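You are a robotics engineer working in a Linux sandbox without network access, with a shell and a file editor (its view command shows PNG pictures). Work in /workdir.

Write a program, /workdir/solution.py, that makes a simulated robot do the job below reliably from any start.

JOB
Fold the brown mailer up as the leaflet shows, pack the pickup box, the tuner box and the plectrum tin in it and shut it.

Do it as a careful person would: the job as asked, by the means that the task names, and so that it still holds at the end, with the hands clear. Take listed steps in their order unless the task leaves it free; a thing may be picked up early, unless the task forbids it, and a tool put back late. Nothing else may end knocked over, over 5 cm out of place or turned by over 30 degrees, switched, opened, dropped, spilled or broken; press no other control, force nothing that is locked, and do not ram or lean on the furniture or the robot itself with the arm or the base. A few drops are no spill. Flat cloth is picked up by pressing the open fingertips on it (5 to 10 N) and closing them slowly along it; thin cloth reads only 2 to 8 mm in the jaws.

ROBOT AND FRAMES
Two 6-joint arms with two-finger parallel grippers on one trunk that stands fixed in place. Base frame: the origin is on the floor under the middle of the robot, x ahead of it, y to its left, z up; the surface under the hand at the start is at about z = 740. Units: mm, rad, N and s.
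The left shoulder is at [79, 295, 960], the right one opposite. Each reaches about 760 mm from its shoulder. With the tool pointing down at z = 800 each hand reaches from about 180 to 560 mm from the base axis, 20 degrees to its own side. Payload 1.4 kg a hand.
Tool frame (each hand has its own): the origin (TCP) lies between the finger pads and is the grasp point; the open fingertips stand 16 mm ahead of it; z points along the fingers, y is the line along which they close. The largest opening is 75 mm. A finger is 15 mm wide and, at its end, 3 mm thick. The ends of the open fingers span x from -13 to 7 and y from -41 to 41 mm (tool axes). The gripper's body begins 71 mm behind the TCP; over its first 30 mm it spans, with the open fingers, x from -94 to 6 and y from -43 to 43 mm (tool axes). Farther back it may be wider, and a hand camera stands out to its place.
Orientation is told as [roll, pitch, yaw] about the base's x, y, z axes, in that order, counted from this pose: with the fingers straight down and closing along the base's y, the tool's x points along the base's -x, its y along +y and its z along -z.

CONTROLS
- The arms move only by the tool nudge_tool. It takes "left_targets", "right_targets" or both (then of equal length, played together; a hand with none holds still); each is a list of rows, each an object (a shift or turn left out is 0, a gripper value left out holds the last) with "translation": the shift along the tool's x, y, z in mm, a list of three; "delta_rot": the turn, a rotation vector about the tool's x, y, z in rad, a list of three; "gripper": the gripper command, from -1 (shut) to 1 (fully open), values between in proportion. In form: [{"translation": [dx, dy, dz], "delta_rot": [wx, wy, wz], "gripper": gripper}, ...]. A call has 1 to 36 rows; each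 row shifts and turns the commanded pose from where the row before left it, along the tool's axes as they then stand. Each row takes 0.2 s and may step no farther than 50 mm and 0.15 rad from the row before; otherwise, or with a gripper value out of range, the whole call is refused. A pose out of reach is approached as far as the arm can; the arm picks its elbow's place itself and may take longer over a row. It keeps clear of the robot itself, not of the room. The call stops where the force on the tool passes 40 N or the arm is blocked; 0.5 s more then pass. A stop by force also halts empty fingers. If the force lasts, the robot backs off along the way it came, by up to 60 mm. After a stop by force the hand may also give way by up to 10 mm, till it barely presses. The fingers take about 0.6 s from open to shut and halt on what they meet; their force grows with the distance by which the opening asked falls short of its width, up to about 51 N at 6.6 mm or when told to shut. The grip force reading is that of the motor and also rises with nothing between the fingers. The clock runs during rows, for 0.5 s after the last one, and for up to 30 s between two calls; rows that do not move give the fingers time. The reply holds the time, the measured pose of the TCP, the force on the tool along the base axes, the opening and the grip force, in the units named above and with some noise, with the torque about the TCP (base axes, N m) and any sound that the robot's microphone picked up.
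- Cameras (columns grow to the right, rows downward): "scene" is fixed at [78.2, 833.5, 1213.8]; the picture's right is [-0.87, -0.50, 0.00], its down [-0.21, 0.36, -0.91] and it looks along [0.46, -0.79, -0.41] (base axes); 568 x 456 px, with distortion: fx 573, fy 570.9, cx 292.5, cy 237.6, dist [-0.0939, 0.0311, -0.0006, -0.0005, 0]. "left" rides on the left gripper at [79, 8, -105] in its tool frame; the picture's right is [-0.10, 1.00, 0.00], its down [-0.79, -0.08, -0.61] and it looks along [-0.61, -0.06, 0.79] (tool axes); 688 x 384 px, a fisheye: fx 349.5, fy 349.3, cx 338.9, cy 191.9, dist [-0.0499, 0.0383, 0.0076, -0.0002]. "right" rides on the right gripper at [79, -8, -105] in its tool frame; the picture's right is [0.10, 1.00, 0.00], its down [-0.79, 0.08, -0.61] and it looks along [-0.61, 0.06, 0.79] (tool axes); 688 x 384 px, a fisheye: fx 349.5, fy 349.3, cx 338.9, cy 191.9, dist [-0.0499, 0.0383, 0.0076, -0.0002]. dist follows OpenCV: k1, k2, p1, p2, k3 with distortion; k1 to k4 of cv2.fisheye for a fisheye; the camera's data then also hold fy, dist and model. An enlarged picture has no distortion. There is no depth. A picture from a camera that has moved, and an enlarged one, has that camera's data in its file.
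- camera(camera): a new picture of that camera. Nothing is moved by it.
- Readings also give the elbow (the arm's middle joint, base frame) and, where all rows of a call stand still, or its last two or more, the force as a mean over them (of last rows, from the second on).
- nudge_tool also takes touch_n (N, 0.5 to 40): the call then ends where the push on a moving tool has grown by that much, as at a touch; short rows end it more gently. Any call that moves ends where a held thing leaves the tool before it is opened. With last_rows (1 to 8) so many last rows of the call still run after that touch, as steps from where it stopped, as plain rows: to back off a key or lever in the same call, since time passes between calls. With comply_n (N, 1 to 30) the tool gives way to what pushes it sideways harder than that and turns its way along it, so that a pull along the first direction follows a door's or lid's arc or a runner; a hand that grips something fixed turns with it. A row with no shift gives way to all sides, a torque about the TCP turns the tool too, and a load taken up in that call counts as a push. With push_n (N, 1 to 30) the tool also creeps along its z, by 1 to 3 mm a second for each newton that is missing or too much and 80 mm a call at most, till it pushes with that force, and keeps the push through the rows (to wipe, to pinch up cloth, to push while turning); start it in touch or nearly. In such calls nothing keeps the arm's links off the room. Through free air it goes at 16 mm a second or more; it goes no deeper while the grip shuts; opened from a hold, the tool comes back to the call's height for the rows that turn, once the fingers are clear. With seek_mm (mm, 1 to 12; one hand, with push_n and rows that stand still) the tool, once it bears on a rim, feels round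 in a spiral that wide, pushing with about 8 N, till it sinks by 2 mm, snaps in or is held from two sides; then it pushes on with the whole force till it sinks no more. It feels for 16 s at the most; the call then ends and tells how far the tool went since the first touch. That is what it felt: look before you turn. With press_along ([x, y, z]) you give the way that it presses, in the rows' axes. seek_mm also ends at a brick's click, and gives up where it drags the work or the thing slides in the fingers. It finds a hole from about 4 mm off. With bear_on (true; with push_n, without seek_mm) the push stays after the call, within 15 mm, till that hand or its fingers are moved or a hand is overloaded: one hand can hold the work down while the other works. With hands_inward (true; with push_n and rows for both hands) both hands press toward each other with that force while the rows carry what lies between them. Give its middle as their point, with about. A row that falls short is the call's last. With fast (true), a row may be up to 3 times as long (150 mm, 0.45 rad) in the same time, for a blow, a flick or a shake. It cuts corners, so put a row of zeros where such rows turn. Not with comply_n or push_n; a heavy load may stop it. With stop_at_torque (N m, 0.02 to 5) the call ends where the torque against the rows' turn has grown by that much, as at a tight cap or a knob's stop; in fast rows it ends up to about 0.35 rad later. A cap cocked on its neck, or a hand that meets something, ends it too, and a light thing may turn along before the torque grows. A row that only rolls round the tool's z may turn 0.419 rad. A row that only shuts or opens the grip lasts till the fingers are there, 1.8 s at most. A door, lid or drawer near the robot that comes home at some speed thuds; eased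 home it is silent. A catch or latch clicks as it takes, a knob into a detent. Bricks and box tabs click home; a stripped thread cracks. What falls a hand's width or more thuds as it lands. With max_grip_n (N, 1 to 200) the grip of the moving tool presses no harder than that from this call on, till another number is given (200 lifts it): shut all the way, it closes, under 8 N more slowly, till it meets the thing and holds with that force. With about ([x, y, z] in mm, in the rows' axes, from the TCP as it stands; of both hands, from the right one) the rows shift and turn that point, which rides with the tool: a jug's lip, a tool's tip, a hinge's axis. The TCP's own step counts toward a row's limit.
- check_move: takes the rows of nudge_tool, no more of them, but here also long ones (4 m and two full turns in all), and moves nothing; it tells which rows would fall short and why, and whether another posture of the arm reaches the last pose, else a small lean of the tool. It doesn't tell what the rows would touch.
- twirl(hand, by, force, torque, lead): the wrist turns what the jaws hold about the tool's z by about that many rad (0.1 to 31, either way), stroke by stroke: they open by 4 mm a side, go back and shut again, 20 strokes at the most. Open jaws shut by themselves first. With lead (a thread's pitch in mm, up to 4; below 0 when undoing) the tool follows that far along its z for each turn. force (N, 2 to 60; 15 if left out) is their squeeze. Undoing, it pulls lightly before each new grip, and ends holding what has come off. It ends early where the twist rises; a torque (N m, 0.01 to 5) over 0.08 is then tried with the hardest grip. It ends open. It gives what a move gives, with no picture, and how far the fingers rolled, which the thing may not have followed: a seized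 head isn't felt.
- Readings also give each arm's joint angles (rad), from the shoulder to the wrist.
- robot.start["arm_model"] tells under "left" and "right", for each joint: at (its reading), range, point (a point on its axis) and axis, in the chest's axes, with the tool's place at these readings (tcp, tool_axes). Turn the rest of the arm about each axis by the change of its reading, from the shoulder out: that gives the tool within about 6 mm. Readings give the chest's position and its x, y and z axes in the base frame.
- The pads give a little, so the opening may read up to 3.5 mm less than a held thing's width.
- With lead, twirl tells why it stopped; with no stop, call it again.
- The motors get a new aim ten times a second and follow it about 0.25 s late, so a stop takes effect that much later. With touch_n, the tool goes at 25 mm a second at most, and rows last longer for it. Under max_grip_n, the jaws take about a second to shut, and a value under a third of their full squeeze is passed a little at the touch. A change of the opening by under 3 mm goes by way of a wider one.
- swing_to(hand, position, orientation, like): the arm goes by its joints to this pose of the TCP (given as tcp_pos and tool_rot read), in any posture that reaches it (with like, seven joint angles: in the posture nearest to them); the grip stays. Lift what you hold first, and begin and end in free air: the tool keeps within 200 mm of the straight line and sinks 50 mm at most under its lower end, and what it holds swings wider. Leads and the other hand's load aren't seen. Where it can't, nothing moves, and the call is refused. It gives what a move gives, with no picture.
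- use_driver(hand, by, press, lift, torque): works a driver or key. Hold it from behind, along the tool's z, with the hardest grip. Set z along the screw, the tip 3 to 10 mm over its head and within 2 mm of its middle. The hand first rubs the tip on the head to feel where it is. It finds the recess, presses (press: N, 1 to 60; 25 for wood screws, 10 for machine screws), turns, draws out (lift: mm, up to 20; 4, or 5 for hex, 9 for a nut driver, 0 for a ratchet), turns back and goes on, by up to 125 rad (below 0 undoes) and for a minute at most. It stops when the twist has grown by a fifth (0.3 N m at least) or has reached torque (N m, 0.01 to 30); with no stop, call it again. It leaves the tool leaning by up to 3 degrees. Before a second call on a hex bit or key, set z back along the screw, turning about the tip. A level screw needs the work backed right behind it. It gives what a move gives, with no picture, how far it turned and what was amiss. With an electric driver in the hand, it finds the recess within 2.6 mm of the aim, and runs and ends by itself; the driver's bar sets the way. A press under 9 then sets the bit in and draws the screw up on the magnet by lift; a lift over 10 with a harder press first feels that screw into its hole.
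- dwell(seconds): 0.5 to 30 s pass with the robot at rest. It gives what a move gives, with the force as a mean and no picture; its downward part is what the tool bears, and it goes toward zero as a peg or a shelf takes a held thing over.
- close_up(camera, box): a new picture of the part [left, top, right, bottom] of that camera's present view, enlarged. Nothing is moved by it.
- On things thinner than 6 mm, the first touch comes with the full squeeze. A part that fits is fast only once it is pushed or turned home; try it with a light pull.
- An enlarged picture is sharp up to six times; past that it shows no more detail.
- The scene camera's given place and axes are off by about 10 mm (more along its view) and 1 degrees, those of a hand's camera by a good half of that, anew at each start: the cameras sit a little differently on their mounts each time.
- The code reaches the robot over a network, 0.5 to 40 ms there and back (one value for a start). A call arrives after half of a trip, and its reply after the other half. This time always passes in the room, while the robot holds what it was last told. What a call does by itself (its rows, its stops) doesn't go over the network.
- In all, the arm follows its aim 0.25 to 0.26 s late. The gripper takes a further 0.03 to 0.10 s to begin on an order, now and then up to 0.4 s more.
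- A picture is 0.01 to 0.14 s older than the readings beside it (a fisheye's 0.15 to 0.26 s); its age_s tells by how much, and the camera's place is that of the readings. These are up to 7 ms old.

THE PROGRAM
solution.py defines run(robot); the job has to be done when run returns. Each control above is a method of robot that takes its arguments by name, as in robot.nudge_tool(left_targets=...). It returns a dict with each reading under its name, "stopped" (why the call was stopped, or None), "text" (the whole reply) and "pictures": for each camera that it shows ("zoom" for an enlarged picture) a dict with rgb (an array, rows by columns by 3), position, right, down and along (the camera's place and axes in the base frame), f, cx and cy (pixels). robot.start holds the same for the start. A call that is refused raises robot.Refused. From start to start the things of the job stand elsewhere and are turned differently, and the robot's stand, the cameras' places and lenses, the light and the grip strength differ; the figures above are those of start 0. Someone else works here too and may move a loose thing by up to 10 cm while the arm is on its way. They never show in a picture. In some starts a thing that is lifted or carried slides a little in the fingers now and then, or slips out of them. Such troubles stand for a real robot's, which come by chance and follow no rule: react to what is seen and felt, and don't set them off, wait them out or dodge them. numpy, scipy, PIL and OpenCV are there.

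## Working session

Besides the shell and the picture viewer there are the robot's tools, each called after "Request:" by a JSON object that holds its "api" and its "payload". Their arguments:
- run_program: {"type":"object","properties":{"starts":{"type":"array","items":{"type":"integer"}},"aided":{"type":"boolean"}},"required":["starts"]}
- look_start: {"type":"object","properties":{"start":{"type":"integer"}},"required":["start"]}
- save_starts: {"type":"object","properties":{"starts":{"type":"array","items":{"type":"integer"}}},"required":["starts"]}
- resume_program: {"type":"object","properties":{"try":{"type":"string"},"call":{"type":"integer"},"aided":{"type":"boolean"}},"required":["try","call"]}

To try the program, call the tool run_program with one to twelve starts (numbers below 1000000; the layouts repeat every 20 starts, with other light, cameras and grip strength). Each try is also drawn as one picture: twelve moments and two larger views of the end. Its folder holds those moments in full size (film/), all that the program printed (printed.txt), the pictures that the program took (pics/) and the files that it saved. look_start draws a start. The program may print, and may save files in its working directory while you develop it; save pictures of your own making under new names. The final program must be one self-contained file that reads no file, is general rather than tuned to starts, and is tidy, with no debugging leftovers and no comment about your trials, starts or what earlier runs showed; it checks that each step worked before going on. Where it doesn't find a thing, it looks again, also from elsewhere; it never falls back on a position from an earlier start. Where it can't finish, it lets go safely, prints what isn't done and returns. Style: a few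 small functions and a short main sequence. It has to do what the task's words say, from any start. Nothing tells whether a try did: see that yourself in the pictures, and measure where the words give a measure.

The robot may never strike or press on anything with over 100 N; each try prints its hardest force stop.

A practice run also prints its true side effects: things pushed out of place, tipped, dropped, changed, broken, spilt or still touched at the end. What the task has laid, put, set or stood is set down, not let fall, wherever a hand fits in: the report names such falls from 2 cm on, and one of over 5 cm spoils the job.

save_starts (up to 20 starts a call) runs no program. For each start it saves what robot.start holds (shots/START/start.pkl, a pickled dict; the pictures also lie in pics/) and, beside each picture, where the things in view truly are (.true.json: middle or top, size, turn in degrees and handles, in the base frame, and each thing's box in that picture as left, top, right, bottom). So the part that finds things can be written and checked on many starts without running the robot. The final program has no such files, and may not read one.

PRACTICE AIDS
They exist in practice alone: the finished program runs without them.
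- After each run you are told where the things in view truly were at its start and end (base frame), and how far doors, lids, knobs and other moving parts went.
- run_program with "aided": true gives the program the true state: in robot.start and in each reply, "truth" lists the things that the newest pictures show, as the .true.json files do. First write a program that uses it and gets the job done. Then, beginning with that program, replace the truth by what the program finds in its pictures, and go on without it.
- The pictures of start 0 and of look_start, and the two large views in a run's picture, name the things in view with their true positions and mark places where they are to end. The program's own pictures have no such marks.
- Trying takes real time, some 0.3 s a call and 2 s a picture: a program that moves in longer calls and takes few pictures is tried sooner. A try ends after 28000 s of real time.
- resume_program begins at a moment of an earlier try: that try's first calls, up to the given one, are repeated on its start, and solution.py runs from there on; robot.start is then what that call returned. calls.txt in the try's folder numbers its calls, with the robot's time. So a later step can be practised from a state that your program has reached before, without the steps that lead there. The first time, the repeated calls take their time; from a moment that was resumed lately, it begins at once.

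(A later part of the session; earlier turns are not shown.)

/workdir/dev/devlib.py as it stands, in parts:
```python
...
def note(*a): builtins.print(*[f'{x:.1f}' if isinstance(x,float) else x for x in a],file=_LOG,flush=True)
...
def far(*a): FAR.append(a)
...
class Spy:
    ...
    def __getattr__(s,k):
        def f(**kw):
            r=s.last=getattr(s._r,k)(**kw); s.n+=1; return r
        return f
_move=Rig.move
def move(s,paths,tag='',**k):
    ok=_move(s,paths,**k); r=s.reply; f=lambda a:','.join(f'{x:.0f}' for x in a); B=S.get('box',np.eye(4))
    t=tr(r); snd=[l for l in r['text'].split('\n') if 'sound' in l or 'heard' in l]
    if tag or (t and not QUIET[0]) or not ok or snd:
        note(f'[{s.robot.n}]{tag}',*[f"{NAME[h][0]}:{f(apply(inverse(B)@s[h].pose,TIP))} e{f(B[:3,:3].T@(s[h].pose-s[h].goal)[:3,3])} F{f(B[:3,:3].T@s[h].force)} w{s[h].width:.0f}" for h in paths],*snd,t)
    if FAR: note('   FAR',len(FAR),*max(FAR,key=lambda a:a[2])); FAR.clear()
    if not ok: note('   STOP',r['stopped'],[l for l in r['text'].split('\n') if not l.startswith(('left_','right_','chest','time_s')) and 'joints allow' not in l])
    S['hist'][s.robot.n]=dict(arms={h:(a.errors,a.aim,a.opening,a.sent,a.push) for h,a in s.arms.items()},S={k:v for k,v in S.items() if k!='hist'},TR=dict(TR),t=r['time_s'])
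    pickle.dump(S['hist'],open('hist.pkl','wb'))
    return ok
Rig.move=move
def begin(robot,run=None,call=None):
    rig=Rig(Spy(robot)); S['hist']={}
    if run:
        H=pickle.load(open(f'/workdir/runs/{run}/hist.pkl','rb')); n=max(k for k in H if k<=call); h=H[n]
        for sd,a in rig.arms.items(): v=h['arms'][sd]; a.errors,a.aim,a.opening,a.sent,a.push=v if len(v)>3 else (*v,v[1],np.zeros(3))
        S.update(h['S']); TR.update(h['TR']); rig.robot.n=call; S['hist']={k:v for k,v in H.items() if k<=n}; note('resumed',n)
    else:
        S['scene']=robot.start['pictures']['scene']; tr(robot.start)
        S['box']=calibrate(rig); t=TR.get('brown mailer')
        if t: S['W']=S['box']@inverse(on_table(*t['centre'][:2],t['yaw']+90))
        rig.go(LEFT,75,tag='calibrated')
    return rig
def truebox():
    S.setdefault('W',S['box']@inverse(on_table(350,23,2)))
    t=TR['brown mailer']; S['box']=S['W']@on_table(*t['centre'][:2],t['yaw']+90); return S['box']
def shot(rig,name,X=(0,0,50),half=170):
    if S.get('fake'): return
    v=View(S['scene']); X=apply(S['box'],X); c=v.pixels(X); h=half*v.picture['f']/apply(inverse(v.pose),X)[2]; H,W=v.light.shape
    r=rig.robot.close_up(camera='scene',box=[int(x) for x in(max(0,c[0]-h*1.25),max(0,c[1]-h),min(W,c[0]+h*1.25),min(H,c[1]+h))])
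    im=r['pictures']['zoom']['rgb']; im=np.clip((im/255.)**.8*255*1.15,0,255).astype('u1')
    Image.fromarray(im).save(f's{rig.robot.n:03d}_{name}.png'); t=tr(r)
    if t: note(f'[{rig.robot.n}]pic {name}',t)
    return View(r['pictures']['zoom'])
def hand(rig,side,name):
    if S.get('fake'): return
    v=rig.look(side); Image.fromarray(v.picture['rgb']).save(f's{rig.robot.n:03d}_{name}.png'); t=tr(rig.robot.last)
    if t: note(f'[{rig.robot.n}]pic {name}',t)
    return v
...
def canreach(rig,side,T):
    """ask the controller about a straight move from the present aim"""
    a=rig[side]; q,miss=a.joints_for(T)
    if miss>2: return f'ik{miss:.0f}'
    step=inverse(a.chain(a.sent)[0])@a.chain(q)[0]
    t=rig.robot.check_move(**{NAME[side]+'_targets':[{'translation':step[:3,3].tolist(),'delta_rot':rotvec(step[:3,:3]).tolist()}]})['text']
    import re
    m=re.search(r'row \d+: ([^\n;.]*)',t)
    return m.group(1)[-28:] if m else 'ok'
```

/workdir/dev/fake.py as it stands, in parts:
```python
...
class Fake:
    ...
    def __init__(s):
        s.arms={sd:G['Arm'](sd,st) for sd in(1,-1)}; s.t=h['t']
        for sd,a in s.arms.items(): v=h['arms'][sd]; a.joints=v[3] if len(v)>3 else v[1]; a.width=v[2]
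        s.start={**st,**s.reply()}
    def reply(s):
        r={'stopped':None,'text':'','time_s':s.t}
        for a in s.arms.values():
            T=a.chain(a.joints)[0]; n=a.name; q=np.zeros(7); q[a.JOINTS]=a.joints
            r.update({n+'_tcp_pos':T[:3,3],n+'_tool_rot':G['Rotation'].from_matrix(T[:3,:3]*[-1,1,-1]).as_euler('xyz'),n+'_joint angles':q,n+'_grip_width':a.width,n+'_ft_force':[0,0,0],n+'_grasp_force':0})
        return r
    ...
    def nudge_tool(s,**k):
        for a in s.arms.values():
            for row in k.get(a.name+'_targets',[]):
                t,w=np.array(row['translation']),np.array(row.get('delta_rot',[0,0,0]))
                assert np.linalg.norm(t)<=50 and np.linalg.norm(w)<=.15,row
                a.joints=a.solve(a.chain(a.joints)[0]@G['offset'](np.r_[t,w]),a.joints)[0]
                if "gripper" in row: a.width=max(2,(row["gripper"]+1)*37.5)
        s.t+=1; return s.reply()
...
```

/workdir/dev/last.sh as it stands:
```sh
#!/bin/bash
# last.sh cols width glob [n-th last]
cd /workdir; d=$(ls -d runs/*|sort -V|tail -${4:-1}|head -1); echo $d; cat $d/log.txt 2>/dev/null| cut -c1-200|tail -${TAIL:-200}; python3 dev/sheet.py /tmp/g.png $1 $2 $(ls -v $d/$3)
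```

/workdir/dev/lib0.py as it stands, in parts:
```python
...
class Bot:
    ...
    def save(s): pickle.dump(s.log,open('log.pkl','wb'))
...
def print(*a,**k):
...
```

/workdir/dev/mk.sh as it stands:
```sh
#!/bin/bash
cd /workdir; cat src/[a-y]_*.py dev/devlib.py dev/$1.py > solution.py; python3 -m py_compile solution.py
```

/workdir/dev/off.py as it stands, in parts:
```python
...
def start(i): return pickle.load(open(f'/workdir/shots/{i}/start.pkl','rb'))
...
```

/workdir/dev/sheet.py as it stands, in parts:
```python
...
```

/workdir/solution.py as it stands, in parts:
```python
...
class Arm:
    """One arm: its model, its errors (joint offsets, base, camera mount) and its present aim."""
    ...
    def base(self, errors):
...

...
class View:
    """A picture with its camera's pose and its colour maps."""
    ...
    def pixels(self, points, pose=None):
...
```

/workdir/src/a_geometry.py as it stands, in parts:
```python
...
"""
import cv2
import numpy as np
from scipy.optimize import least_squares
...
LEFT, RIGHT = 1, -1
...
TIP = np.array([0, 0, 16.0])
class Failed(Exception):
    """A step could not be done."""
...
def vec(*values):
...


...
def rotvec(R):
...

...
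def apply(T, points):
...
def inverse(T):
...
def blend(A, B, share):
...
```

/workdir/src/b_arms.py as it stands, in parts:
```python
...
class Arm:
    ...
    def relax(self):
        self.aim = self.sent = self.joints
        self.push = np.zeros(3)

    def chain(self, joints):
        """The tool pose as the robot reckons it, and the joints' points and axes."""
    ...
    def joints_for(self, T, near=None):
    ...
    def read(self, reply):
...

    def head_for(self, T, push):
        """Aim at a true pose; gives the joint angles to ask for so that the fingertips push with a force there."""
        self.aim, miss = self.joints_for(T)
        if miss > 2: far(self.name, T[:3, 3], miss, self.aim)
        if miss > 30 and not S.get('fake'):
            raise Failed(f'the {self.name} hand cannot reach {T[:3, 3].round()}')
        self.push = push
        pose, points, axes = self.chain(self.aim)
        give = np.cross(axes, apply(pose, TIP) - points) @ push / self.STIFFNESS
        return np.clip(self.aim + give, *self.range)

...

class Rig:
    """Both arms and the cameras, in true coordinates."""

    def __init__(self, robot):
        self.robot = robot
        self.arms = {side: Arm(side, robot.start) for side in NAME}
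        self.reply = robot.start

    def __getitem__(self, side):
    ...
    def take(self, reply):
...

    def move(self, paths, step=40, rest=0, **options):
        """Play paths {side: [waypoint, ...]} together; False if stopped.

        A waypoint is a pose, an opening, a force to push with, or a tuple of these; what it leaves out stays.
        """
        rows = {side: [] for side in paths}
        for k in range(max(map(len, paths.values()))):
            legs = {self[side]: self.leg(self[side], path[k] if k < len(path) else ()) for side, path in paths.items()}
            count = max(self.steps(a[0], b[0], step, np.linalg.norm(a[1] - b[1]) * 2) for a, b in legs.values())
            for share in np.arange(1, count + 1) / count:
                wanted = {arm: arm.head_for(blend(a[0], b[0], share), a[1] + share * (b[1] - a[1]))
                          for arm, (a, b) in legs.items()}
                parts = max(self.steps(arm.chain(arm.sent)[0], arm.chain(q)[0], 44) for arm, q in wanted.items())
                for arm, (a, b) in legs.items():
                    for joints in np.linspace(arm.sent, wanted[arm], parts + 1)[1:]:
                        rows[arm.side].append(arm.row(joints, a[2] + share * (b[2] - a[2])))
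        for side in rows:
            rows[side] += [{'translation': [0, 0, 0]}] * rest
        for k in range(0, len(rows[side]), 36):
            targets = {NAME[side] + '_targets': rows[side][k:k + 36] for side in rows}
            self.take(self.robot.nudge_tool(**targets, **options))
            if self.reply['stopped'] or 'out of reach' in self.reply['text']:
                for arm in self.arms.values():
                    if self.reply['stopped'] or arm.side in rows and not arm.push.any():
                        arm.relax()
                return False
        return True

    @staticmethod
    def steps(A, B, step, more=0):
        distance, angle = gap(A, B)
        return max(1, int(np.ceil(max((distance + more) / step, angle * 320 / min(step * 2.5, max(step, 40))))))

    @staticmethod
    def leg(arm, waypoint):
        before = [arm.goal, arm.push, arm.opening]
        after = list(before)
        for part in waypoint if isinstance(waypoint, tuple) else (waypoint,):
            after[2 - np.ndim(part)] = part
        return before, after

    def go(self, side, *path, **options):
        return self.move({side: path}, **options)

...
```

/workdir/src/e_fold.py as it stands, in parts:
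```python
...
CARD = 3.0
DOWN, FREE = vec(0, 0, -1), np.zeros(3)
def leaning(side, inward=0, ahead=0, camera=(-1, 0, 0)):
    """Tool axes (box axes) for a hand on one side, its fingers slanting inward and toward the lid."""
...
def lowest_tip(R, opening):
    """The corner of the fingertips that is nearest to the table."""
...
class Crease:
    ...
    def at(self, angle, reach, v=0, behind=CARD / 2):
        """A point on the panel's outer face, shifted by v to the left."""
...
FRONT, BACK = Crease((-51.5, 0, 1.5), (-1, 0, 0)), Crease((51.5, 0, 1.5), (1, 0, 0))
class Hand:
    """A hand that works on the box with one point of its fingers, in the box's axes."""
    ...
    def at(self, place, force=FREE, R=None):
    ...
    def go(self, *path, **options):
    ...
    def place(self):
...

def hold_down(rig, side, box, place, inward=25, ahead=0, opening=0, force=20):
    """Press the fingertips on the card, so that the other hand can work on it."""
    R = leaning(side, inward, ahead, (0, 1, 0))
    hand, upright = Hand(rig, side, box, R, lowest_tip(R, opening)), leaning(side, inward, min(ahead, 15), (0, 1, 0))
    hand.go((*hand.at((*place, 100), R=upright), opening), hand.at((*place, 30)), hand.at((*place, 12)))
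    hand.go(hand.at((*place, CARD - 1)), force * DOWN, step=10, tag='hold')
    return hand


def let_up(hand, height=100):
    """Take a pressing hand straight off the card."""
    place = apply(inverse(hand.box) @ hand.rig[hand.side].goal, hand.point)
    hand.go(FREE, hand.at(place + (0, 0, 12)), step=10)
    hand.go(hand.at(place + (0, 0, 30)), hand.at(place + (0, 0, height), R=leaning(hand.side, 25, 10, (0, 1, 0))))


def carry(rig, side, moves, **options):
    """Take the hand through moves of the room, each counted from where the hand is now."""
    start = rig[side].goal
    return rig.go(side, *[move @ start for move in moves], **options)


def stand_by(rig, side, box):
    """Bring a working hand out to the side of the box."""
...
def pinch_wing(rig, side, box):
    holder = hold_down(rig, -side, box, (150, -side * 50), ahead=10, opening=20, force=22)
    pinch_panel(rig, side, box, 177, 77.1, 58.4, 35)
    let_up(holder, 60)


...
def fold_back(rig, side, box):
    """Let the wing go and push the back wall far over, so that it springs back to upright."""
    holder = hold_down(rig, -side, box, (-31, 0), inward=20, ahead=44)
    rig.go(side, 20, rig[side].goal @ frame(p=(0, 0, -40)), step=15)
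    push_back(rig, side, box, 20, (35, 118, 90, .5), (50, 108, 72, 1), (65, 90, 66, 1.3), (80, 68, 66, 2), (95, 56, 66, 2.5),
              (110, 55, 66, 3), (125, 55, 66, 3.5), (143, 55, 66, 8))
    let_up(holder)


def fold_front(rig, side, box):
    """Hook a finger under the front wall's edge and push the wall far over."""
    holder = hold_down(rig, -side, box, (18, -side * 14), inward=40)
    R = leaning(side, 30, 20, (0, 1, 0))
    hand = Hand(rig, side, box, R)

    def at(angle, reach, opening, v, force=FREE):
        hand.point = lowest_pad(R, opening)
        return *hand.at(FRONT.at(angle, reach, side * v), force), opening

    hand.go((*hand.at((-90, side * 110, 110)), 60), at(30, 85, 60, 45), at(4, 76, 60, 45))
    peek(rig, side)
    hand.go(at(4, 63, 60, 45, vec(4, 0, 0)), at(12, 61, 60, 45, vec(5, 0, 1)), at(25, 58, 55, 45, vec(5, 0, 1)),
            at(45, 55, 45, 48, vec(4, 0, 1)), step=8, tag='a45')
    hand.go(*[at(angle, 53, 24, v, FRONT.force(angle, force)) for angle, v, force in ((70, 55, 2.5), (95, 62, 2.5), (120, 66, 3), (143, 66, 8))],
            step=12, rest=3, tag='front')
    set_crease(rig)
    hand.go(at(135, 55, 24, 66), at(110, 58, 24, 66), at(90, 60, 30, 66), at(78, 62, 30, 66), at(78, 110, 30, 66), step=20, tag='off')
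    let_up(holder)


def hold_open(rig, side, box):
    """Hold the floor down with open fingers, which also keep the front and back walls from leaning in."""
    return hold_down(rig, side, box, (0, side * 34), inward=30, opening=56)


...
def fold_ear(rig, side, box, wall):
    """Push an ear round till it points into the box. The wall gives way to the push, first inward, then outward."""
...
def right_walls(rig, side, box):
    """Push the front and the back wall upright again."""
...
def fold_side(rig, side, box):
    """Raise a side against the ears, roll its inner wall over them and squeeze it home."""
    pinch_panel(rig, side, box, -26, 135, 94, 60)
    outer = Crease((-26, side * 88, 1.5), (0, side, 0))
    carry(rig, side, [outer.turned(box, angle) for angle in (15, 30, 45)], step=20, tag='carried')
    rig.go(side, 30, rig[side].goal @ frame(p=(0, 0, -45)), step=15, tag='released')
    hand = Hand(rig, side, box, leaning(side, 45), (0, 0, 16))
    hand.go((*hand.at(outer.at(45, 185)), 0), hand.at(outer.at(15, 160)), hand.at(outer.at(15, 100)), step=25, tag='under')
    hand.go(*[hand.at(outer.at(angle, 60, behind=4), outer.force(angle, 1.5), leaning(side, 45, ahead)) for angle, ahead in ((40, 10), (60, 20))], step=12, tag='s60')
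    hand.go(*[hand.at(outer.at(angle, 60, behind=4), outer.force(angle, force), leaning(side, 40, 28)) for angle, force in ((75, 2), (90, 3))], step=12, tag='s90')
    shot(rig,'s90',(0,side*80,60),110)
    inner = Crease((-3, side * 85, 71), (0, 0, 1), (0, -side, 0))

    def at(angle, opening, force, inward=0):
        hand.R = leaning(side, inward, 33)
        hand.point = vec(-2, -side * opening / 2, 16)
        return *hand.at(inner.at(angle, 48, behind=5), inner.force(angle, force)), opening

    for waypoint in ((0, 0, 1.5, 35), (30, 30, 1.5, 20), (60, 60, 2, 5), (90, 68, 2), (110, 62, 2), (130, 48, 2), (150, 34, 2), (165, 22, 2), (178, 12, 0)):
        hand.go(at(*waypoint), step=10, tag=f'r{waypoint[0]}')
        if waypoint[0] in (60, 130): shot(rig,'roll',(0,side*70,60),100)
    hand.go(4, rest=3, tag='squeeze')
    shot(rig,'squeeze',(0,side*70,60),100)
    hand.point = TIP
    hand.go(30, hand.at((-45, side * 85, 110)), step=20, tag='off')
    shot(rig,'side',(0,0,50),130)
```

View /workdir/runs/046_start4/film.png

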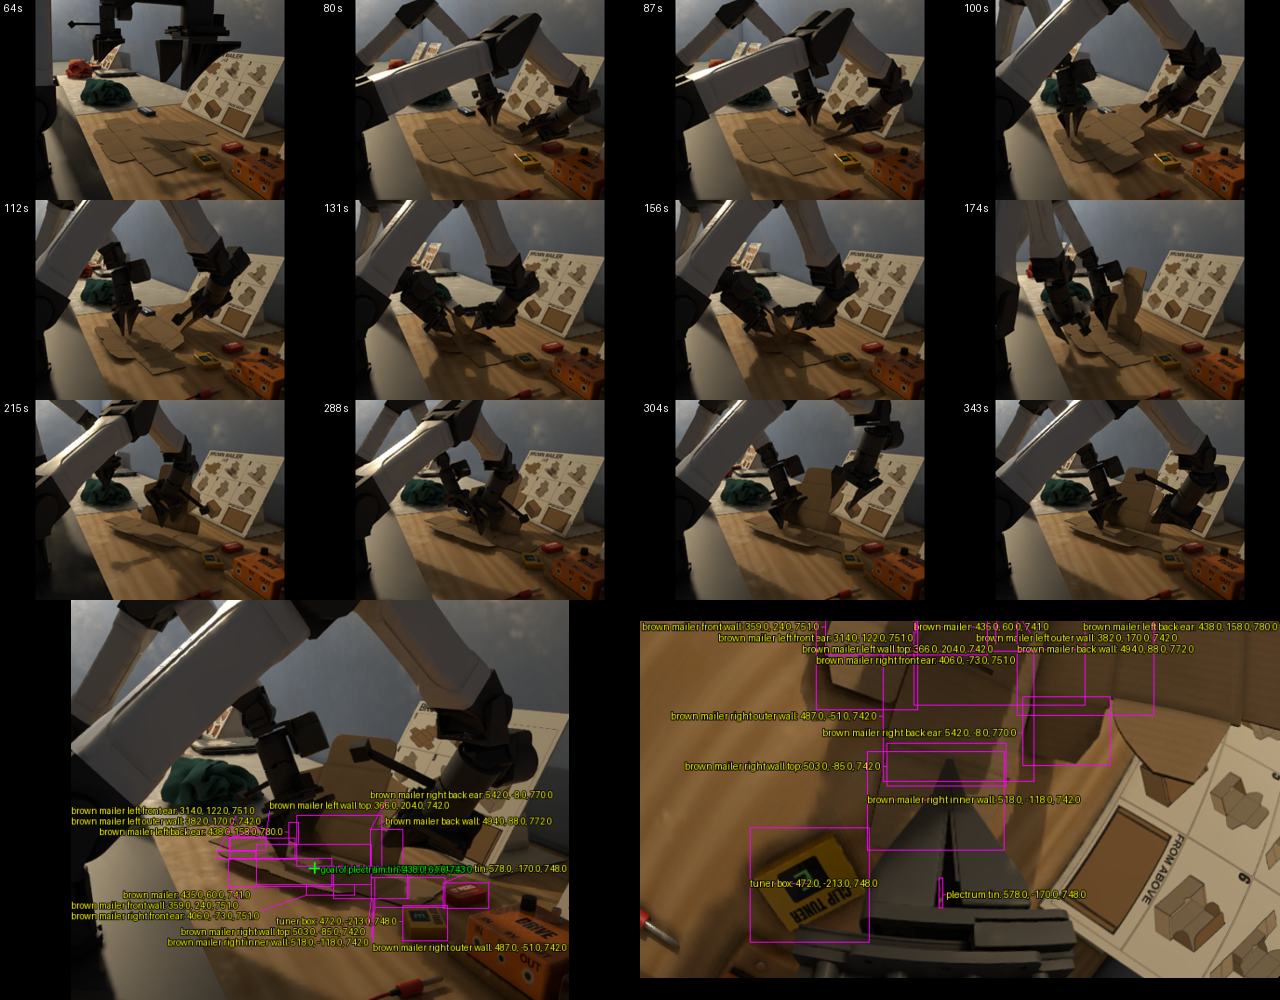

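```bash
cd /workdir && python3 - <<'E'
s=open('src/b_arms.py').read()
old=s[s.index("            if self.reply['stopped'] or 'out of reach'"):s.index("    @staticmethod\n    def steps")]
new='''            if self.reply['stopped']:
                for arm in self.arms.values():
                    arm.relax()
                raise Failed(self.reply['stopped'])
            if 'out of reach' in self.reply['text']:
                for side in rows:
                    if not self[side].push.any():
                        self[side].relax()
                return False
        return True

'''
s=s.replace(old,new); open('src/b_arms.py','w').write(s)
s=open('src/e_fold.py').read()
s=s.replace("opening=0, force=20):","opening=0, force=18):")
s=s.replace("hand.go((*hand.at((*place, 100), R=upright), opening), hand.at((*place, 30)), hand.at((*place, 12)))",
"clear = (min(place[0], -8) if place[0] < 50 else place[0], place[1])\n    hand.go((*hand.at((*clear, 100), R=upright), opening), hand.at((*clear, 30)), hand.at((*clear, 14)), hand.at((*place, 12)))")
s=s.replace("hand.go(at(*waypoint), step=10, tag=f'r{waypoint[0]}')","hand.go(at(*waypoint), step=10, tag=f'r{waypoint[0]}')")
s=s.replace("(165, 22, 2), (178, 12, 0))","(165, 22, 2), (178, 16, 0))").replace("hand.go(4, rest=3, tag='squeeze')","hand.go(0, rest=3, tag='squeeze')")
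open('src/e_fold.py','w').write(s)
s=open('dev/devlib.py').read()
s=s.replace("    ok=_move(s,paths,**k); r=s.reply;","    err=None\n    try: ok=_move(s,paths,**k)\n    except Failed as e: ok=False; err=e\n    r=s.reply;")
s=s.replace("    return ok\nRig.move","    if err: raise err\n    return ok\nRig.move")
s+='''
def guarded(f):
    def run(robot):
        try: f(robot)
        except Failed as e: note('FAILED',str(e)[:80]); shot(S.pop('rig'),'failed',(0,0,70),190)
    return run
'''
s=s.replace("rig=Rig(Spy(robot)); S['hist']={}","rig=S['rig']=Rig(Spy(robot)); S['hist']={}").replace("if k!='hist'}","if k not in('hist','rig')}")
open('dev/devlib.py','w').write(s)
E
cat > dev/e21.py <<'E'
@guarded
def run(robot):
    rig=begin(robot,'046_start4',71); B=truebox(); s=RIGHT
    fold_front(rig,s,B); B=truebox()
    for s in (LEFT,RIGHT):
        stand_by(rig,s,B)
        H=hold_open(rig,-s,B)
        for wall in (FRONT,BACK):
            fold_ear(rig,s,B,wall); B=truebox()
        if s==LEFT: stand_by(rig,s,B); let_up(H)
    shot(rig,'ears',(0,0,50),130); B=truebox()
    right_walls(rig,s,B); shot(rig,'up',(0,0,50),130); B=truebox()
    stand_by(rig,s,B)
    fold_side(rig,s,B)
E
grep "^\[7[01]\]" runs/046_start4/log.txt; python3 -c "
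import pickle; print(sorted(pickle.load(open('runs/046_start4/hist.pkl','rb')))[25:40])"; dev/mk.sh e21; python3 dev/fake.py 046_start4 71
```

```text
[43, 44, 45, 46, 47, 48, 49, 50, 51, 52, 53, 54, 55, 56, 57]
dry run done [156]off r:-45,-85,110 e-0,-0,
```

Request:
{"api": "resume_program", "payload": {"try": "046_start4", "call": 71, "aided": true}}

```text
start 4: the program ran to its end; ended at 206 s after 9 calls; force stops 0; side effects: parts mailer front is still touched; picture: runs/047_start4/film.png
truly, at the start (base frame, mm): brown mailer middle [350.0, 23.0, 741.0], turned -88.0 degrees; pickup box middle [485.0, 279.0, 749.0], turned 94.0 degrees; brown mailer inside top [354.0, 23.0, 743.0], turned -88.0 degrees; tuner box middle [460.0, -209.0, 748.0], turned -97.0 degrees; plectrum tin middle [578.0, -170.0, 748.0], turned 2.0 degrees; brown mailer right inner wall middle [355.0, -173.0, 741.0], turned to -0.0 degrees (shut 90.0, open 0.0); brown mailer right wall top middle [354.0, -137.0, 741.0], turned to -0.0 degrees (shut 90.0, open 0.0); brown mailer right outer wall middle [353.0, -99.0, 741.0], turned to -0.0 degrees (shut 90.0, open 0.0); red plug middle [383.0, -325.0, 747.0], turned -90.0 degrees; brown mailer right front ear middle [269.0, -87.0, 741.0], turned to -0.0 degrees (shut 90.0, open 0.0); brown mailer right back ear middle [437.0, -82.0, 741.0], turned to 0.0 degrees (shut 90.0, open 0.0); brown mailer left front ear middle [263.0, 128.0, 741.0], turned to -0.0 degrees (shut 90.0, open 0.0); red patch lead middle [284.0, -355.0, 743.0]; brown mailer front wall middle [265.0, 21.0, 741.0], turned to 0.0 degrees (shut 90.0, open 0.0); red plug middle [383.0, -385.0, 747.0], turned -90.0 degrees; brown mailer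 left outer wall middle [346.0, 146.0, 741.0], turned to -0.0 degrees (shut 90.0, open 0.0)
truly, at the end (base frame, mm): brown mailer middle [404.0, 53.0, 742.0], turned -82.0 degrees; pickup box middle [485.0, 279.0, 749.0], turned 94.0 degrees; brown mailer inside top [408.0, 54.0, 743.0], turned -82.0 degrees; tuner box middle [462.0, -210.0, 748.0], turned -100.0 degrees; plectrum tin middle [578.0, -170.0, 748.0], turned 2.0 degrees; brown mailer right front ear middle [361.0, -61.0, 774.0], turned to -0.0 degrees (shut 90.0, open 0.0); brown mailer back wall middle [466.0, 62.0, 774.0], turned to 72.2 degrees (shut 90.0, open 0.0); brown mailer front wall middle [346.0, 45.0, 775.0], turned to 77.2 degrees (shut 90.0, open 0.0); brown mailer right outer wall middle [421.0, -68.0, 742.0], turned to 0.0 degrees (shut 90.0, open 0.0); brown mailer left outer wall middle [387.0, 175.0, 742.0], turned to 0.0 degrees (shut 90.0, open 0.0); brown mailer left back ear middle [453.0, 169.0, 771.0], turned to -7.8 degrees (shut 90.0, open 0.0); brown mailer left front ear middle [332.0, 152.0, 774.0], turned to 0.7 degrees (shut 90.0, open 0.0); brown mailer right wall top middle [427.0, -105.0, 742.0], turned to -0.1 degrees (shut 90.0, open 0.0); brown mailer lid middle [492.0, 66.0, 853.0], turned to -0.4 degrees (shut 90.0, open 0.0); brown mailer right back ear middle [483.0, -44.0, 771.0], turned to -7.8 degrees (shut 90.0, open 0.0); brown mailer left wall top middle [382.0, 212.0, 742.0], turned to -0.0 degrees (shut 90.0, open 0.0)
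truly, parts that move: brown mailer right inner wall turns from 90 (shut) to 0 (open) degrees: -0 at the start, -0 to -0 on the way, -0 at the end; brown mailer right wall top turns from 90 (shut) to 0 (open) degrees: -0 at the start, -0.1 to -0 on the way, -0.1 at the end; brown mailer right outer wall turns from 90 (shut) to 0 (open) degrees: -0 at the start, -0 to 0.5 on the way, 0 at the end; brown mailer right front ear turns from 90 (shut) to 0 (open) degrees: -0 at the start, -0 to -0 on the way, -0 at the end; brown mailer right back ear turns from 90 (shut) to 0 (open) degrees: 0 at the start, -19.3 to 0 on the way, -7.8 at the end; brown mailer left front ear turns from 90 (shut) to 0 (open) degrees: -0 at the start, -0 to 0.8 on the way, 0.7 at the end; brown mailer front wall turns from 90 (shut) to 0 (open) degrees: 0 at the start, 0 to 122.2 on the way, 77.2 at the end; brown mailer left outer wall turns from 90 (shut) to 0 (open) degrees: -0 at the start, -0 to 3 on the way, 0 at the end
```

```bash
cd /workdir; rm /tmp/g.png; dev/last.sh 4 360 's[0-9]*.png'
```

```text
runs/047_start4
resumed 71
[72] l:20,14,15 e2,2,1 F-1,1,1 w0 bm@381,53,742,1,0 bw=72 l=-0
[73]hold l:18,15,5 e-0,3,2 F0,1,21 w0 bm@381,53,741,1,0
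[76]a45 r:-71,-47,44 e-1,-2,-4 F-4,1,-2 w45 bm@386,52,741,3,0 fw=41
[77]front r:-9,-67,38 e-9,-4,-2 F-6,-1,8 w25 bm@389,51,741,5,0 fw=122
[79]off r:-19,-67,39 e0,0,0 F-1,-1,-0 w24 bm@404,53,742,8,0 tb@462,-210,748,-10,0 fw=78
   STOP stopped in row 4 (right hand): the held thing left the tool; the commanded pose is now the measured one ['stopped in row 4 (right hand): the held thing left the tool; the commanded pose is now
FAILED stopped in row 4 (right hand): the held thing left the tool; the commanded pose 
```

View /tmp/g.png

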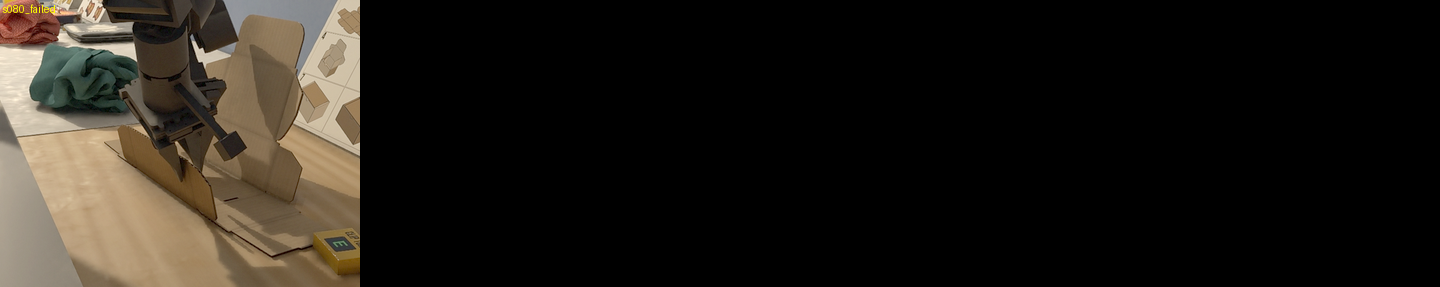

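```bash
cd /workdir && python3 - <<'E'
s=open('src/b_arms.py').read()
old=s[s.index("    def move(self, paths"):s.index("    @staticmethod\n    def steps")]
new='''    def move(self, paths, step=40, rest=0, **options):
        """Play paths {side: [waypoint, ...]} together.

        A waypoint is a pose, an opening, a force to push with, or a tuple of these; what it leaves out stays.
        """
        plan = []
        for k in range(max(map(len, paths.values()))):
            legs = {self[side]: self[side].leg(path[k] if k < len(path) else ()) for side, path in paths.items()}
            count = max(self.steps(a[0], b[0], step, np.linalg.norm(a[1] - b[1]) * 2) for a, b in legs.values())
            for share in np.arange(1, count + 1) / count:
                plan.append({arm: arm.head_for(blend(a[0], b[0], share), *(x + share * (y - x) for x, y in zip(a[1:], b[1:])))
                             for arm, (a, b) in legs.items()})
        return self.play(plan + plan[-1:] * rest, **options)

    def play(self, plan, **options):
        """Send a plan, a list of {arm: joints and opening}; False if a pose was out of reach."""
        pressing = {arm: arm.sent for arm in self.arms.values() if arm.push.any()}
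        while plan:
            plan = self.in_rows(plan)
            rows = {arm.name + '_targets': [arm.row(entry[arm]) for entry in plan[:36]] for arm in plan[0]}
            self.take(self.robot.nudge_tool(**rows, **options))
            stop = self.reply['stopped']
            if stop and 'left the tool' in stop:
                for arm in self.arms.values():
                    arm.sent = np.r_[arm.joints, arm.opening]
                first = {**pressing, **{arm: arm.sent for arm in plan[0]}}
                plan = self.in_rows([first], 12) + [{**first, **entry} for entry in plan[int(re.search(r'row (\\d+)', stop)[1]):] or plan[-1:]]
            elif stop:
                for arm in self.arms.values():
                    arm.relax()
                raise Failed(stop)
            elif 'out of reach' in self.reply['text']:
                for arm in plan[0]:
                    if not arm.push.any():
                        arm.relax()
                return False
            else:
                plan = plan[36:]
        return True

    def in_rows(self, plan, step=44):
        """The plan with no step longer than a row may be."""
        rows = [{arm: arm.sent for arm in plan[0]}]
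        for entry in plan:
            before = rows[-1]
            count = max(self.steps(arm.chain(before[arm][:6])[0], arm.chain(entry[arm][:6])[0], step) for arm in entry)
            rows += [{arm: before[arm] + (entry[arm] - before[arm]) * k / count for arm in entry} for k in range(1, count + 1)]
        return rows[1:]

'''
s=s.replace(old,new)
old=s[s.index("    @staticmethod\n    def leg"):s.index("    def go(self, side")]
s=s.replace(old,'')
old=s[s.index("    def head_for"):s.index("class Rig")]
new='''    def leg(self, waypoint):
        """Pose, force and opening before and after a waypoint."""
        before = [self.goal, self.push, self.opening]
        after = list(before)
        for part in waypoint if isinstance(waypoint, tuple) else (waypoint,):
            after[2 - np.ndim(part)] = part
        return before, after

    def head_for(self, T, push, opening):
        """Aim at a true pose; gives the joints and the opening to ask for, so that the fingertips push with a force there."""
        self.aim, miss = self.joints_for(T)
        if miss > 2: far(self.name, T[:3, 3], miss, self.aim)
        if miss > 30 and not S.get('fake'):
            raise Failed(f'the {self.name} hand cannot reach {T[:3, 3].round()}')
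        self.push, self.opening = push, opening
        pose, points, axes = self.chain(self.aim)
        give = np.cross(axes, apply(pose, TIP) - points) @ push / self.STIFFNESS
        return np.r_[np.clip(self.aim + give, *self.range), opening]

    def row(self, target):
        step = inverse(self.chain(self.sent[:6])[0]) @ self.chain(target[:6])[0]
        self.sent = target
        return {'translation': step[:3, 3].tolist(), 'delta_rot': rotvec(step[:3, :3]).tolist(),
                'gripper': float(np.clip(target[6] / 37.5 - 1, -1, 1))}


'''
s=s.replace(old,new)
s=s.replace("        self.aim = self.sent = self.joints\n        self.push = np.zeros(3)","        self.aim, self.sent, self.push = self.joints, np.r_[self.joints, self.opening], np.zeros(3)")
open('src/b_arms.py','w').write(s)
s=open('src/a_geometry.py').read().replace("import cv2\n","import re\n\nimport cv2\n"); open('src/a_geometry.py','w').write(s)
s=open('dev/devlib.py').read()
s=s.replace("a.sent,a.push=v if len(v)>3 else (*v,v[1],np.zeros(3))","a.sent,a.push=v if len(v)>3 else (*v,v[1],np.zeros(3)); a.sent=np.r_[a.sent[:6],a.opening]")
s=s.replace("a.chain(a.sent)","a.chain(a.sent[:6])")
s=s.replace("r=s.last=getattr(s._r,k)(**kw); s.n+=1; return r","r=s.last=getattr(s._r,k)(**kw); s.n+=1\n            if r.get('stopped') and 'left the tool' in r['stopped']: note(f'   [{s.n}] left the tool')\n            return r")
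open('dev/devlib.py','w').write(s)
s=open('dev/fake.py').read().replace("a.joints=v[3] if","a.joints=v[3][:6] if"); open('dev/fake.py','w').write(s)
s=open('src/e_fold.py').read()
s=s.replace("opening=0, force=18):","opening=0, force=21, brace=FREE):").replace("force * DOWN, step=10, tag='hold')","force * DOWN, force * DOWN + brace, step=10, tag='hold')")
s=s.replace("(18, -side * 14), inward=40)","(29, -side * 8), inward=40, force=22, brace=vec(-3, 0, 0))")
s=s.replace("hand.go((*hand.at((-90, side * 110, 110)), 60), at(30, 85, 60, 45), at(4, 76, 60, 45))","hand.go((*hand.at((-100, side * 110, 110)), 60), at(30, 85, 60, 24), at(4, 76, 60, 24))")
s=s.replace("""at(4, 63, 60, 45, vec(4, 0, 0)), at(12, 61, 60, 45, vec(5, 0, 1)), at(25, 58, 55, 45, vec(5, 0, 1)),
            at(45, 55, 45, 48, vec(4, 0, 1))""","""at(4, 63, 60, 24, vec(4, 0, 0)), at(12, 61, 60, 24, vec(5, 0, 1)), at(25, 58, 55, 24, vec(5, 0, 1)),
            at(45, 55, 45, 30, vec(4, 0, 1))""")
s=s.replace("((70, 55, 2.5), (95, 62, 2.5), (120, 66, 3), (143, 66, 8))","((70, 48, 2.5), (95, 64, 2.5), (120, 70, 3), (143, 70, 6))")
s=s.replace("at(135, 55, 24, 66), at(110, 58, 24, 66), at(90, 60, 30, 66), at(78, 62, 30, 66), at(78, 110, 30, 66)","at(135, 55, 24, 70), at(110, 58, 30, 70), at(90, 60, 30, 70), at(78, 62, 30, 70), at(78, 110, 30, 70)")
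s=s.replace("(143, 55, 66, 8))","(143, 55, 66, 6))")
s=s.replace("    hand.go(FREE, hand.at(place + (0, 0, 12)), step=10)\n    hand.go(hand.at(place + (0, 0, 30)), hand.at(place + (0, 0, height)","    hand.go(FREE, hand.at(place + (0, 0, 12)), step=10)\n    place[0] = min(place[0], -8) if place[0] < 50 else place[0]\n    hand.go(hand.at(place + (0, 0, 30)), hand.at(place + (0, 0, height)")
open('src/e_fold.py','w').write(s)
E
dev/mk.sh e21; python3 dev/fake.py 046_start4 71
```

```text
dry run done [156]off r:-45,-85,110 e-0,-0,
```

Request:
{"api": "resume_program", "payload": {"try": "046_start4", "call": 71, "aided": true}}

```text
start 4: the program ran to its end; ended at 166 s after 2 calls; force stops 0; side effects: none; picture: runs/048_start4/film.png
truly, at the start (base frame, mm): brown mailer middle [350.0, 23.0, 741.0], turned -88.0 degrees; pickup box middle [485.0, 279.0, 749.0], turned 94.0 degrees; brown mailer inside top [354.0, 23.0, 743.0], turned -88.0 degrees; tuner box middle [460.0, -209.0, 748.0], turned -97.0 degrees; plectrum tin middle [578.0, -170.0, 748.0], turned 2.0 degrees; brown mailer right inner wall middle [355.0, -173.0, 741.0], turned to -0.0 degrees (shut 90.0, open 0.0); brown mailer right wall top middle [354.0, -137.0, 741.0], turned to -0.0 degrees (shut 90.0, open 0.0); brown mailer right outer wall middle [353.0, -99.0, 741.0], turned to -0.0 degrees (shut 90.0, open 0.0); red plug middle [383.0, -325.0, 747.0], turned -90.0 degrees; brown mailer right front ear middle [269.0, -87.0, 741.0], turned to -0.0 degrees (shut 90.0, open 0.0); brown mailer right back ear middle [437.0, -82.0, 741.0], turned to 0.0 degrees (shut 90.0, open 0.0); brown mailer left front ear middle [263.0, 128.0, 741.0], turned to -0.0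 degrees (shut 90.0, open 0.0); red patch lead middle [284.0, -355.0, 743.0]; brown mailer front wall middle [265.0, 21.0, 741.0], turned to 0.0 degrees (shut 90.0, open 0.0); red plug middle [383.0, -385.0, 747.0], turned -90.0 degrees; brown mailer left outer wall middle [346.0, 146.0, 741.0], turned to -0.0 degrees (shut 90.0, open 0.0)
truly, at the end (base frame, mm): brown mailer middle [381.0, 53.0, 741.0], turned -89.0 degrees; pickup box middle [485.0, 279.0, 749.0], turned 94.0 degrees; brown mailer inside top [385.0, 53.0, 743.0], turned -89.0 degrees; tuner box middle [460.0, -209.0, 748.0], turned -97.0 degrees; plectrum tin middle [578.0, -170.0, 748.0], turned 2.0 degrees; brown mailer back wall middle [437.0, 54.0, 775.0], turned to 83.3 degrees (shut 90.0, open 0.0); brown mailer lid middle [446.0, 54.0, 859.0], turned to 0.2 degrees (shut 90.0, open 0.0); brown mailer front wall middle [297.0, 51.0, 749.0], turned to 13.3 degrees (shut 90.0, open 0.0); brown mailer left back ear middle [438.0, 161.0, 773.0], turned to -7.9 degrees (shut 90.0, open 0.0); brown mailer left lid wing middle [444.0, 156.0, 858.0], turned to 0.4 degrees (shut 90.0, open 0.0); brown mailer left outer wall middle [379.0, 175.0, 742.0], turned to 0.0 degrees (shut 90.0, open 0.0); brown mailer right lid wing middle [437.0, -45.0, 859.0], turned to 26.5 degrees (shut 90.0, open 0.0); brown mailer left front ear middle [296.0, 159.0, 749.0], turned to 0.8 degrees (shut 90.0, open 0.0); brown mailer right back ear middle [441.0, -53.0, 773.0], turned to -7.9 degrees (shut 90.0, open 0.0); brown mailer tuck flap middle [455.0, 54.0, 938.0], turned to 1.2 degrees (shut 90.0, open 0.0); brown mailer right inner wall middle [385.0, -143.0, 742.0], turned to -0.0 degrees (shut 90.0, open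 0.0)
truly, parts that move: brown mailer right inner wall turns from 90 (shut) to 0 (open) degrees: -0 at the start, -0 to -0 on the way, -0 at the end; brown mailer right wall top turns from 90 (shut) to 0 (open) degrees: -0 at the start, -0 to -0 on the way, -0 at the end; brown mailer right outer wall turns from 90 (shut) to 0 (open) degrees: -0 at the start, -0 to -0 on the way, -0 at the end; brown mailer right front ear turns from 90 (shut) to 0 (open) degrees: -0 at the start, -0 to -0 on the way, -0 at the end; brown mailer right back ear turns from 90 (shut) to 0 (open) degrees: 0 at the start, -7.9 to 0 on the way, -7.9 at the end; brown mailer left front ear turns from 90 (shut) to 0 (open) degrees: -0 at the start, -0 to 0.8 on the way, 0.8 at the end; brown mailer front wall turns from 90 (shut) to 0 (open) degrees: 0 at the start, 0 to 13.3 on the way, 13.3 at the end; brown mailer left outer wall turns from 90 (shut) to 0 (open) degrees: -0 at the start, -0 to -0 on the way, 0 at the end
```

```bash
cd /workdir; rm -f /tmp/g.png; dev/last.sh 4 360 's[0-9]*.png'
```

```text
runs/048_start4
resumed 71
[72] l:0,3,59 e0,0,0 F2,0,0 w0 bm@381,53,741,1,0 bw=83 l=0
   STOP stopped in row 6 (left hand): the arm was blocked (forearm on something outside); the commanded pose is now the measured one ['the left forearm leant on something, up to 11 N', 'stops so far: 
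FAILED stopped in row 6 (left hand): the arm was blocked (forearm on something outside)
```

View /tmp/g.png

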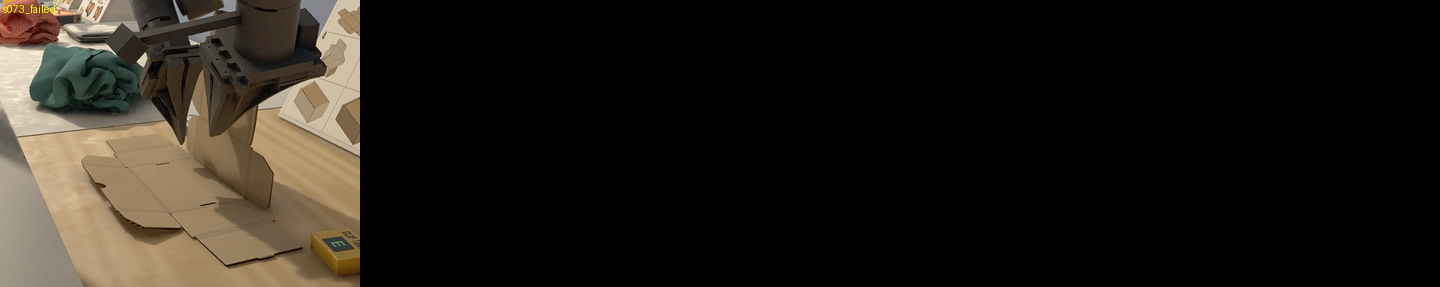

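```bash
cd /workdir && ls runs/048_start4/film | tail -3; cat > /tmp/w.py <<'E'
import pickle,numpy as np,cv2,glob,os
from PIL import Image
os.chdir('/tmp')
G={}; exec(open('/workdir/solution.py').read(),G); globals().update(G)
H=pickle.load(open('/workdir/runs/048_start4/hist.pkl','rb')); h=H[72]; st=pickle.load(open('/workdir/shots/4/start.pkl','rb'))
B=h['S']['box']; v=View(h['S']['scene'])
f=sorted(glob.glob('/workdir/runs/048_start4/film/*.png'))[-1]; im=np.array(Image.open(f).convert('RGB')); print(im.shape); k=1100/im.shape[1]
im=np.clip((cv2.resize(im,None,fx=k,fy=k,interpolation=cv2.INTER_CUBIC)/255.)**.6*255*1.2,0,255).astype('u1'); k=im.shape[1]/v.light.shape[1]
for sd in(1,-1):
    a=Arm(sd,st); a.errors,q=h['arms'][sd][:2]; T,P,A=a.chain(q+a.errors[:6]); Bs=a.base(a.errors); P=apply(Bs,P); T=Bs@T
    print(sd,q,'\n box',apply(inverse(B),P).round(),'\n tool',apply(inverse(T),P).round(),'\n axes',(A@T[:3,:3]).round(2))
    px=v.pixels(np.vstack([P,T[:3,3]]))*k
    cv2.polylines(im,[px.astype('i4')],False,(0,255,0),1)
    for p,ax in zip(P,A): cv2.polylines(im,[(v.pixels(np.array([p-30*ax,p+30*ax]))*k).astype('i4')],False,(255,0,0),1)
Image.fromarray(im).save('/tmp/g.png')
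E
python3 /tmp/w.py
```

```text
09_166s.png
10_166s.png
11_166s.png
(400, 640, 3)
1 [ 0.5  0.5  2.   0.3  1.  -1. ] 
 box [[-326.  250.  184.]
 [-309.  241.  225.]
 [-201.  186.  459.]
 [ -30.  101.  294.]
 [  28.   72.  241.]
 [  -4.   65.  199.]] 
 tool [[  99. -322. -247.]
 [  66. -303. -272.]
 [-126. -188. -412.]
 [ -80.  -23. -227.]
 [ -66.   33. -166.]
 [ -44.    0. -131.]] 
 axes [[ 0.7 -0.   0.8]
 [ 0.7  0.5 -0.6]
 [ 0.7  0.5 -0.6]
 [ 0.7  0.5 -0.6]
 [-0.6  0.8 -0. ]
 [ 0.   0.  -1. ]]
-1 [0.3 0.1 2.1 0.6 1.2 0.3] 
 box [[-315. -355.  177.]
 [-295. -349.  218.]
 [-266. -341.  480.]
 [ -47. -281.  369.]
 [   9. -266.  309.]
 [ -22. -261.  266.]] 
 tool [[ 252. -123. -135.]
 [ 227. -101. -166.]
 [ 162.   19. -393.]
 [ -35.   26. -235.]
 [ -81.   14. -166.]
 [ -44.    0. -131.]] 
 axes [[-0.1  0.4 -0.9]
 [ 0.3  0.9  0.4]
 [ 0.3  0.9  0.4]
 [ 0.3  0.9  0.4]
 [ 0.9 -0.3 -0. ]
 [ 0.   0.   1. ]]
```

View /tmp/g.png

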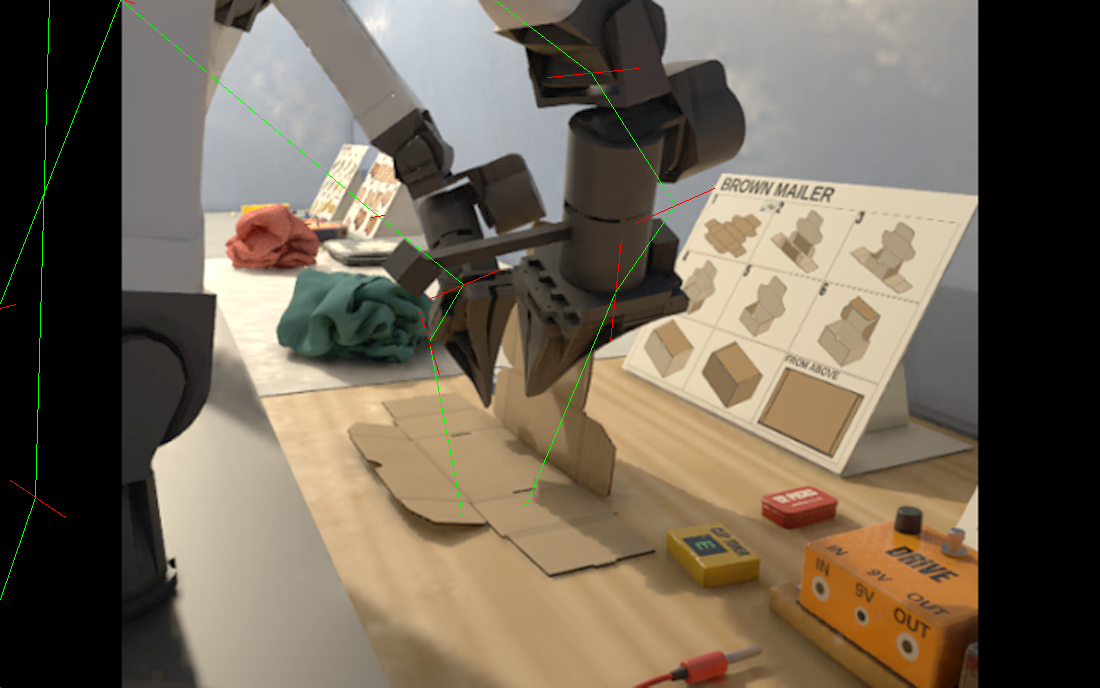

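```bash
cd /workdir && python3 - <<'E'
s=open('src/e_fold.py').read()
old=s[s.index("def hold_down"):s.index("def carry(")]
new='''def hold_down(rig, side, box, place, inward=25, ahead=0, opening=0, force=21, brace=FREE, entry=None):
    """Press the fingertips on the card, so that the other hand can work on it; gives the way out again.

    The hand comes down at u = entry, leaning away from the lid, whose top edge its wrist would meet.
    """
    R, tilted = leaning(side, inward, ahead, (0, 1, 0)), leaning(side, inward, 16, (0, 1, 0))
    hand, over = Hand(rig, side, box, R, lowest_tip(R, opening)), (place[0] if entry is None else entry, place[1])
    way = [(*hand.at((*over, 105), R=tilted), 0), (*hand.at((*over, 16), R=tilted), 0), (*hand.at((*place, 13)), opening)]
    hand.go(*way)
    hand.go(hand.at((*place, CARD - 1)), force * DOWN, force * DOWN + brace, step=10, tag='hold')
    return side, way[::-1]


def let_up(rig, hold):
    side, way = hold
    rig.go(side, FREE, way[0], step=12)
    rig.go(side, *way[1:])


'''
s=s.replace(old,new)
s=s.replace("let_up(holder, 60)","let_up(rig, holder)").replace("let_up(holder)","let_up(rig, holder)")
s=s.replace("force=22, brace=vec(-3, 0, 0))","force=22, brace=vec(-3, 0, 0), entry=0)")
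s=s.replace("inward=30, opening=56)","inward=30, opening=56, entry=4)")
open('src/e_fold.py','w').write(s)
E
cat > dev/e21.py <<'E'
@guarded
def run(robot):
    rig=begin(robot,'046_start4',71); B=truebox(); s=RIGHT
    fold_front(rig,s,B); B=truebox()
    for s in (LEFT,RIGHT):
        stand_by(rig,s,B)
        H=hold_open(rig,-s,B)
        for wall in (FRONT,BACK):
            fold_ear(rig,s,B,wall); B=truebox()
        stand_by(rig,s,B); let_up(rig,H)
    shot(rig,'ears',(0,0,50),130); B=truebox()
    H=hold_down(rig,-s,B,(6,-s*34),inward=30,ahead=16)
    right_walls(rig,s,B); shot(rig,'up',(0,0,50),130); B=truebox()
    stand_by(rig,s,B)
    fold_side(rig,s,B)
E
dev/mk.sh e21; python3 dev/fake.py 046_start4 71
```

```text
dry run done [161]off r:-45,-85,110 e-0,-0,
```

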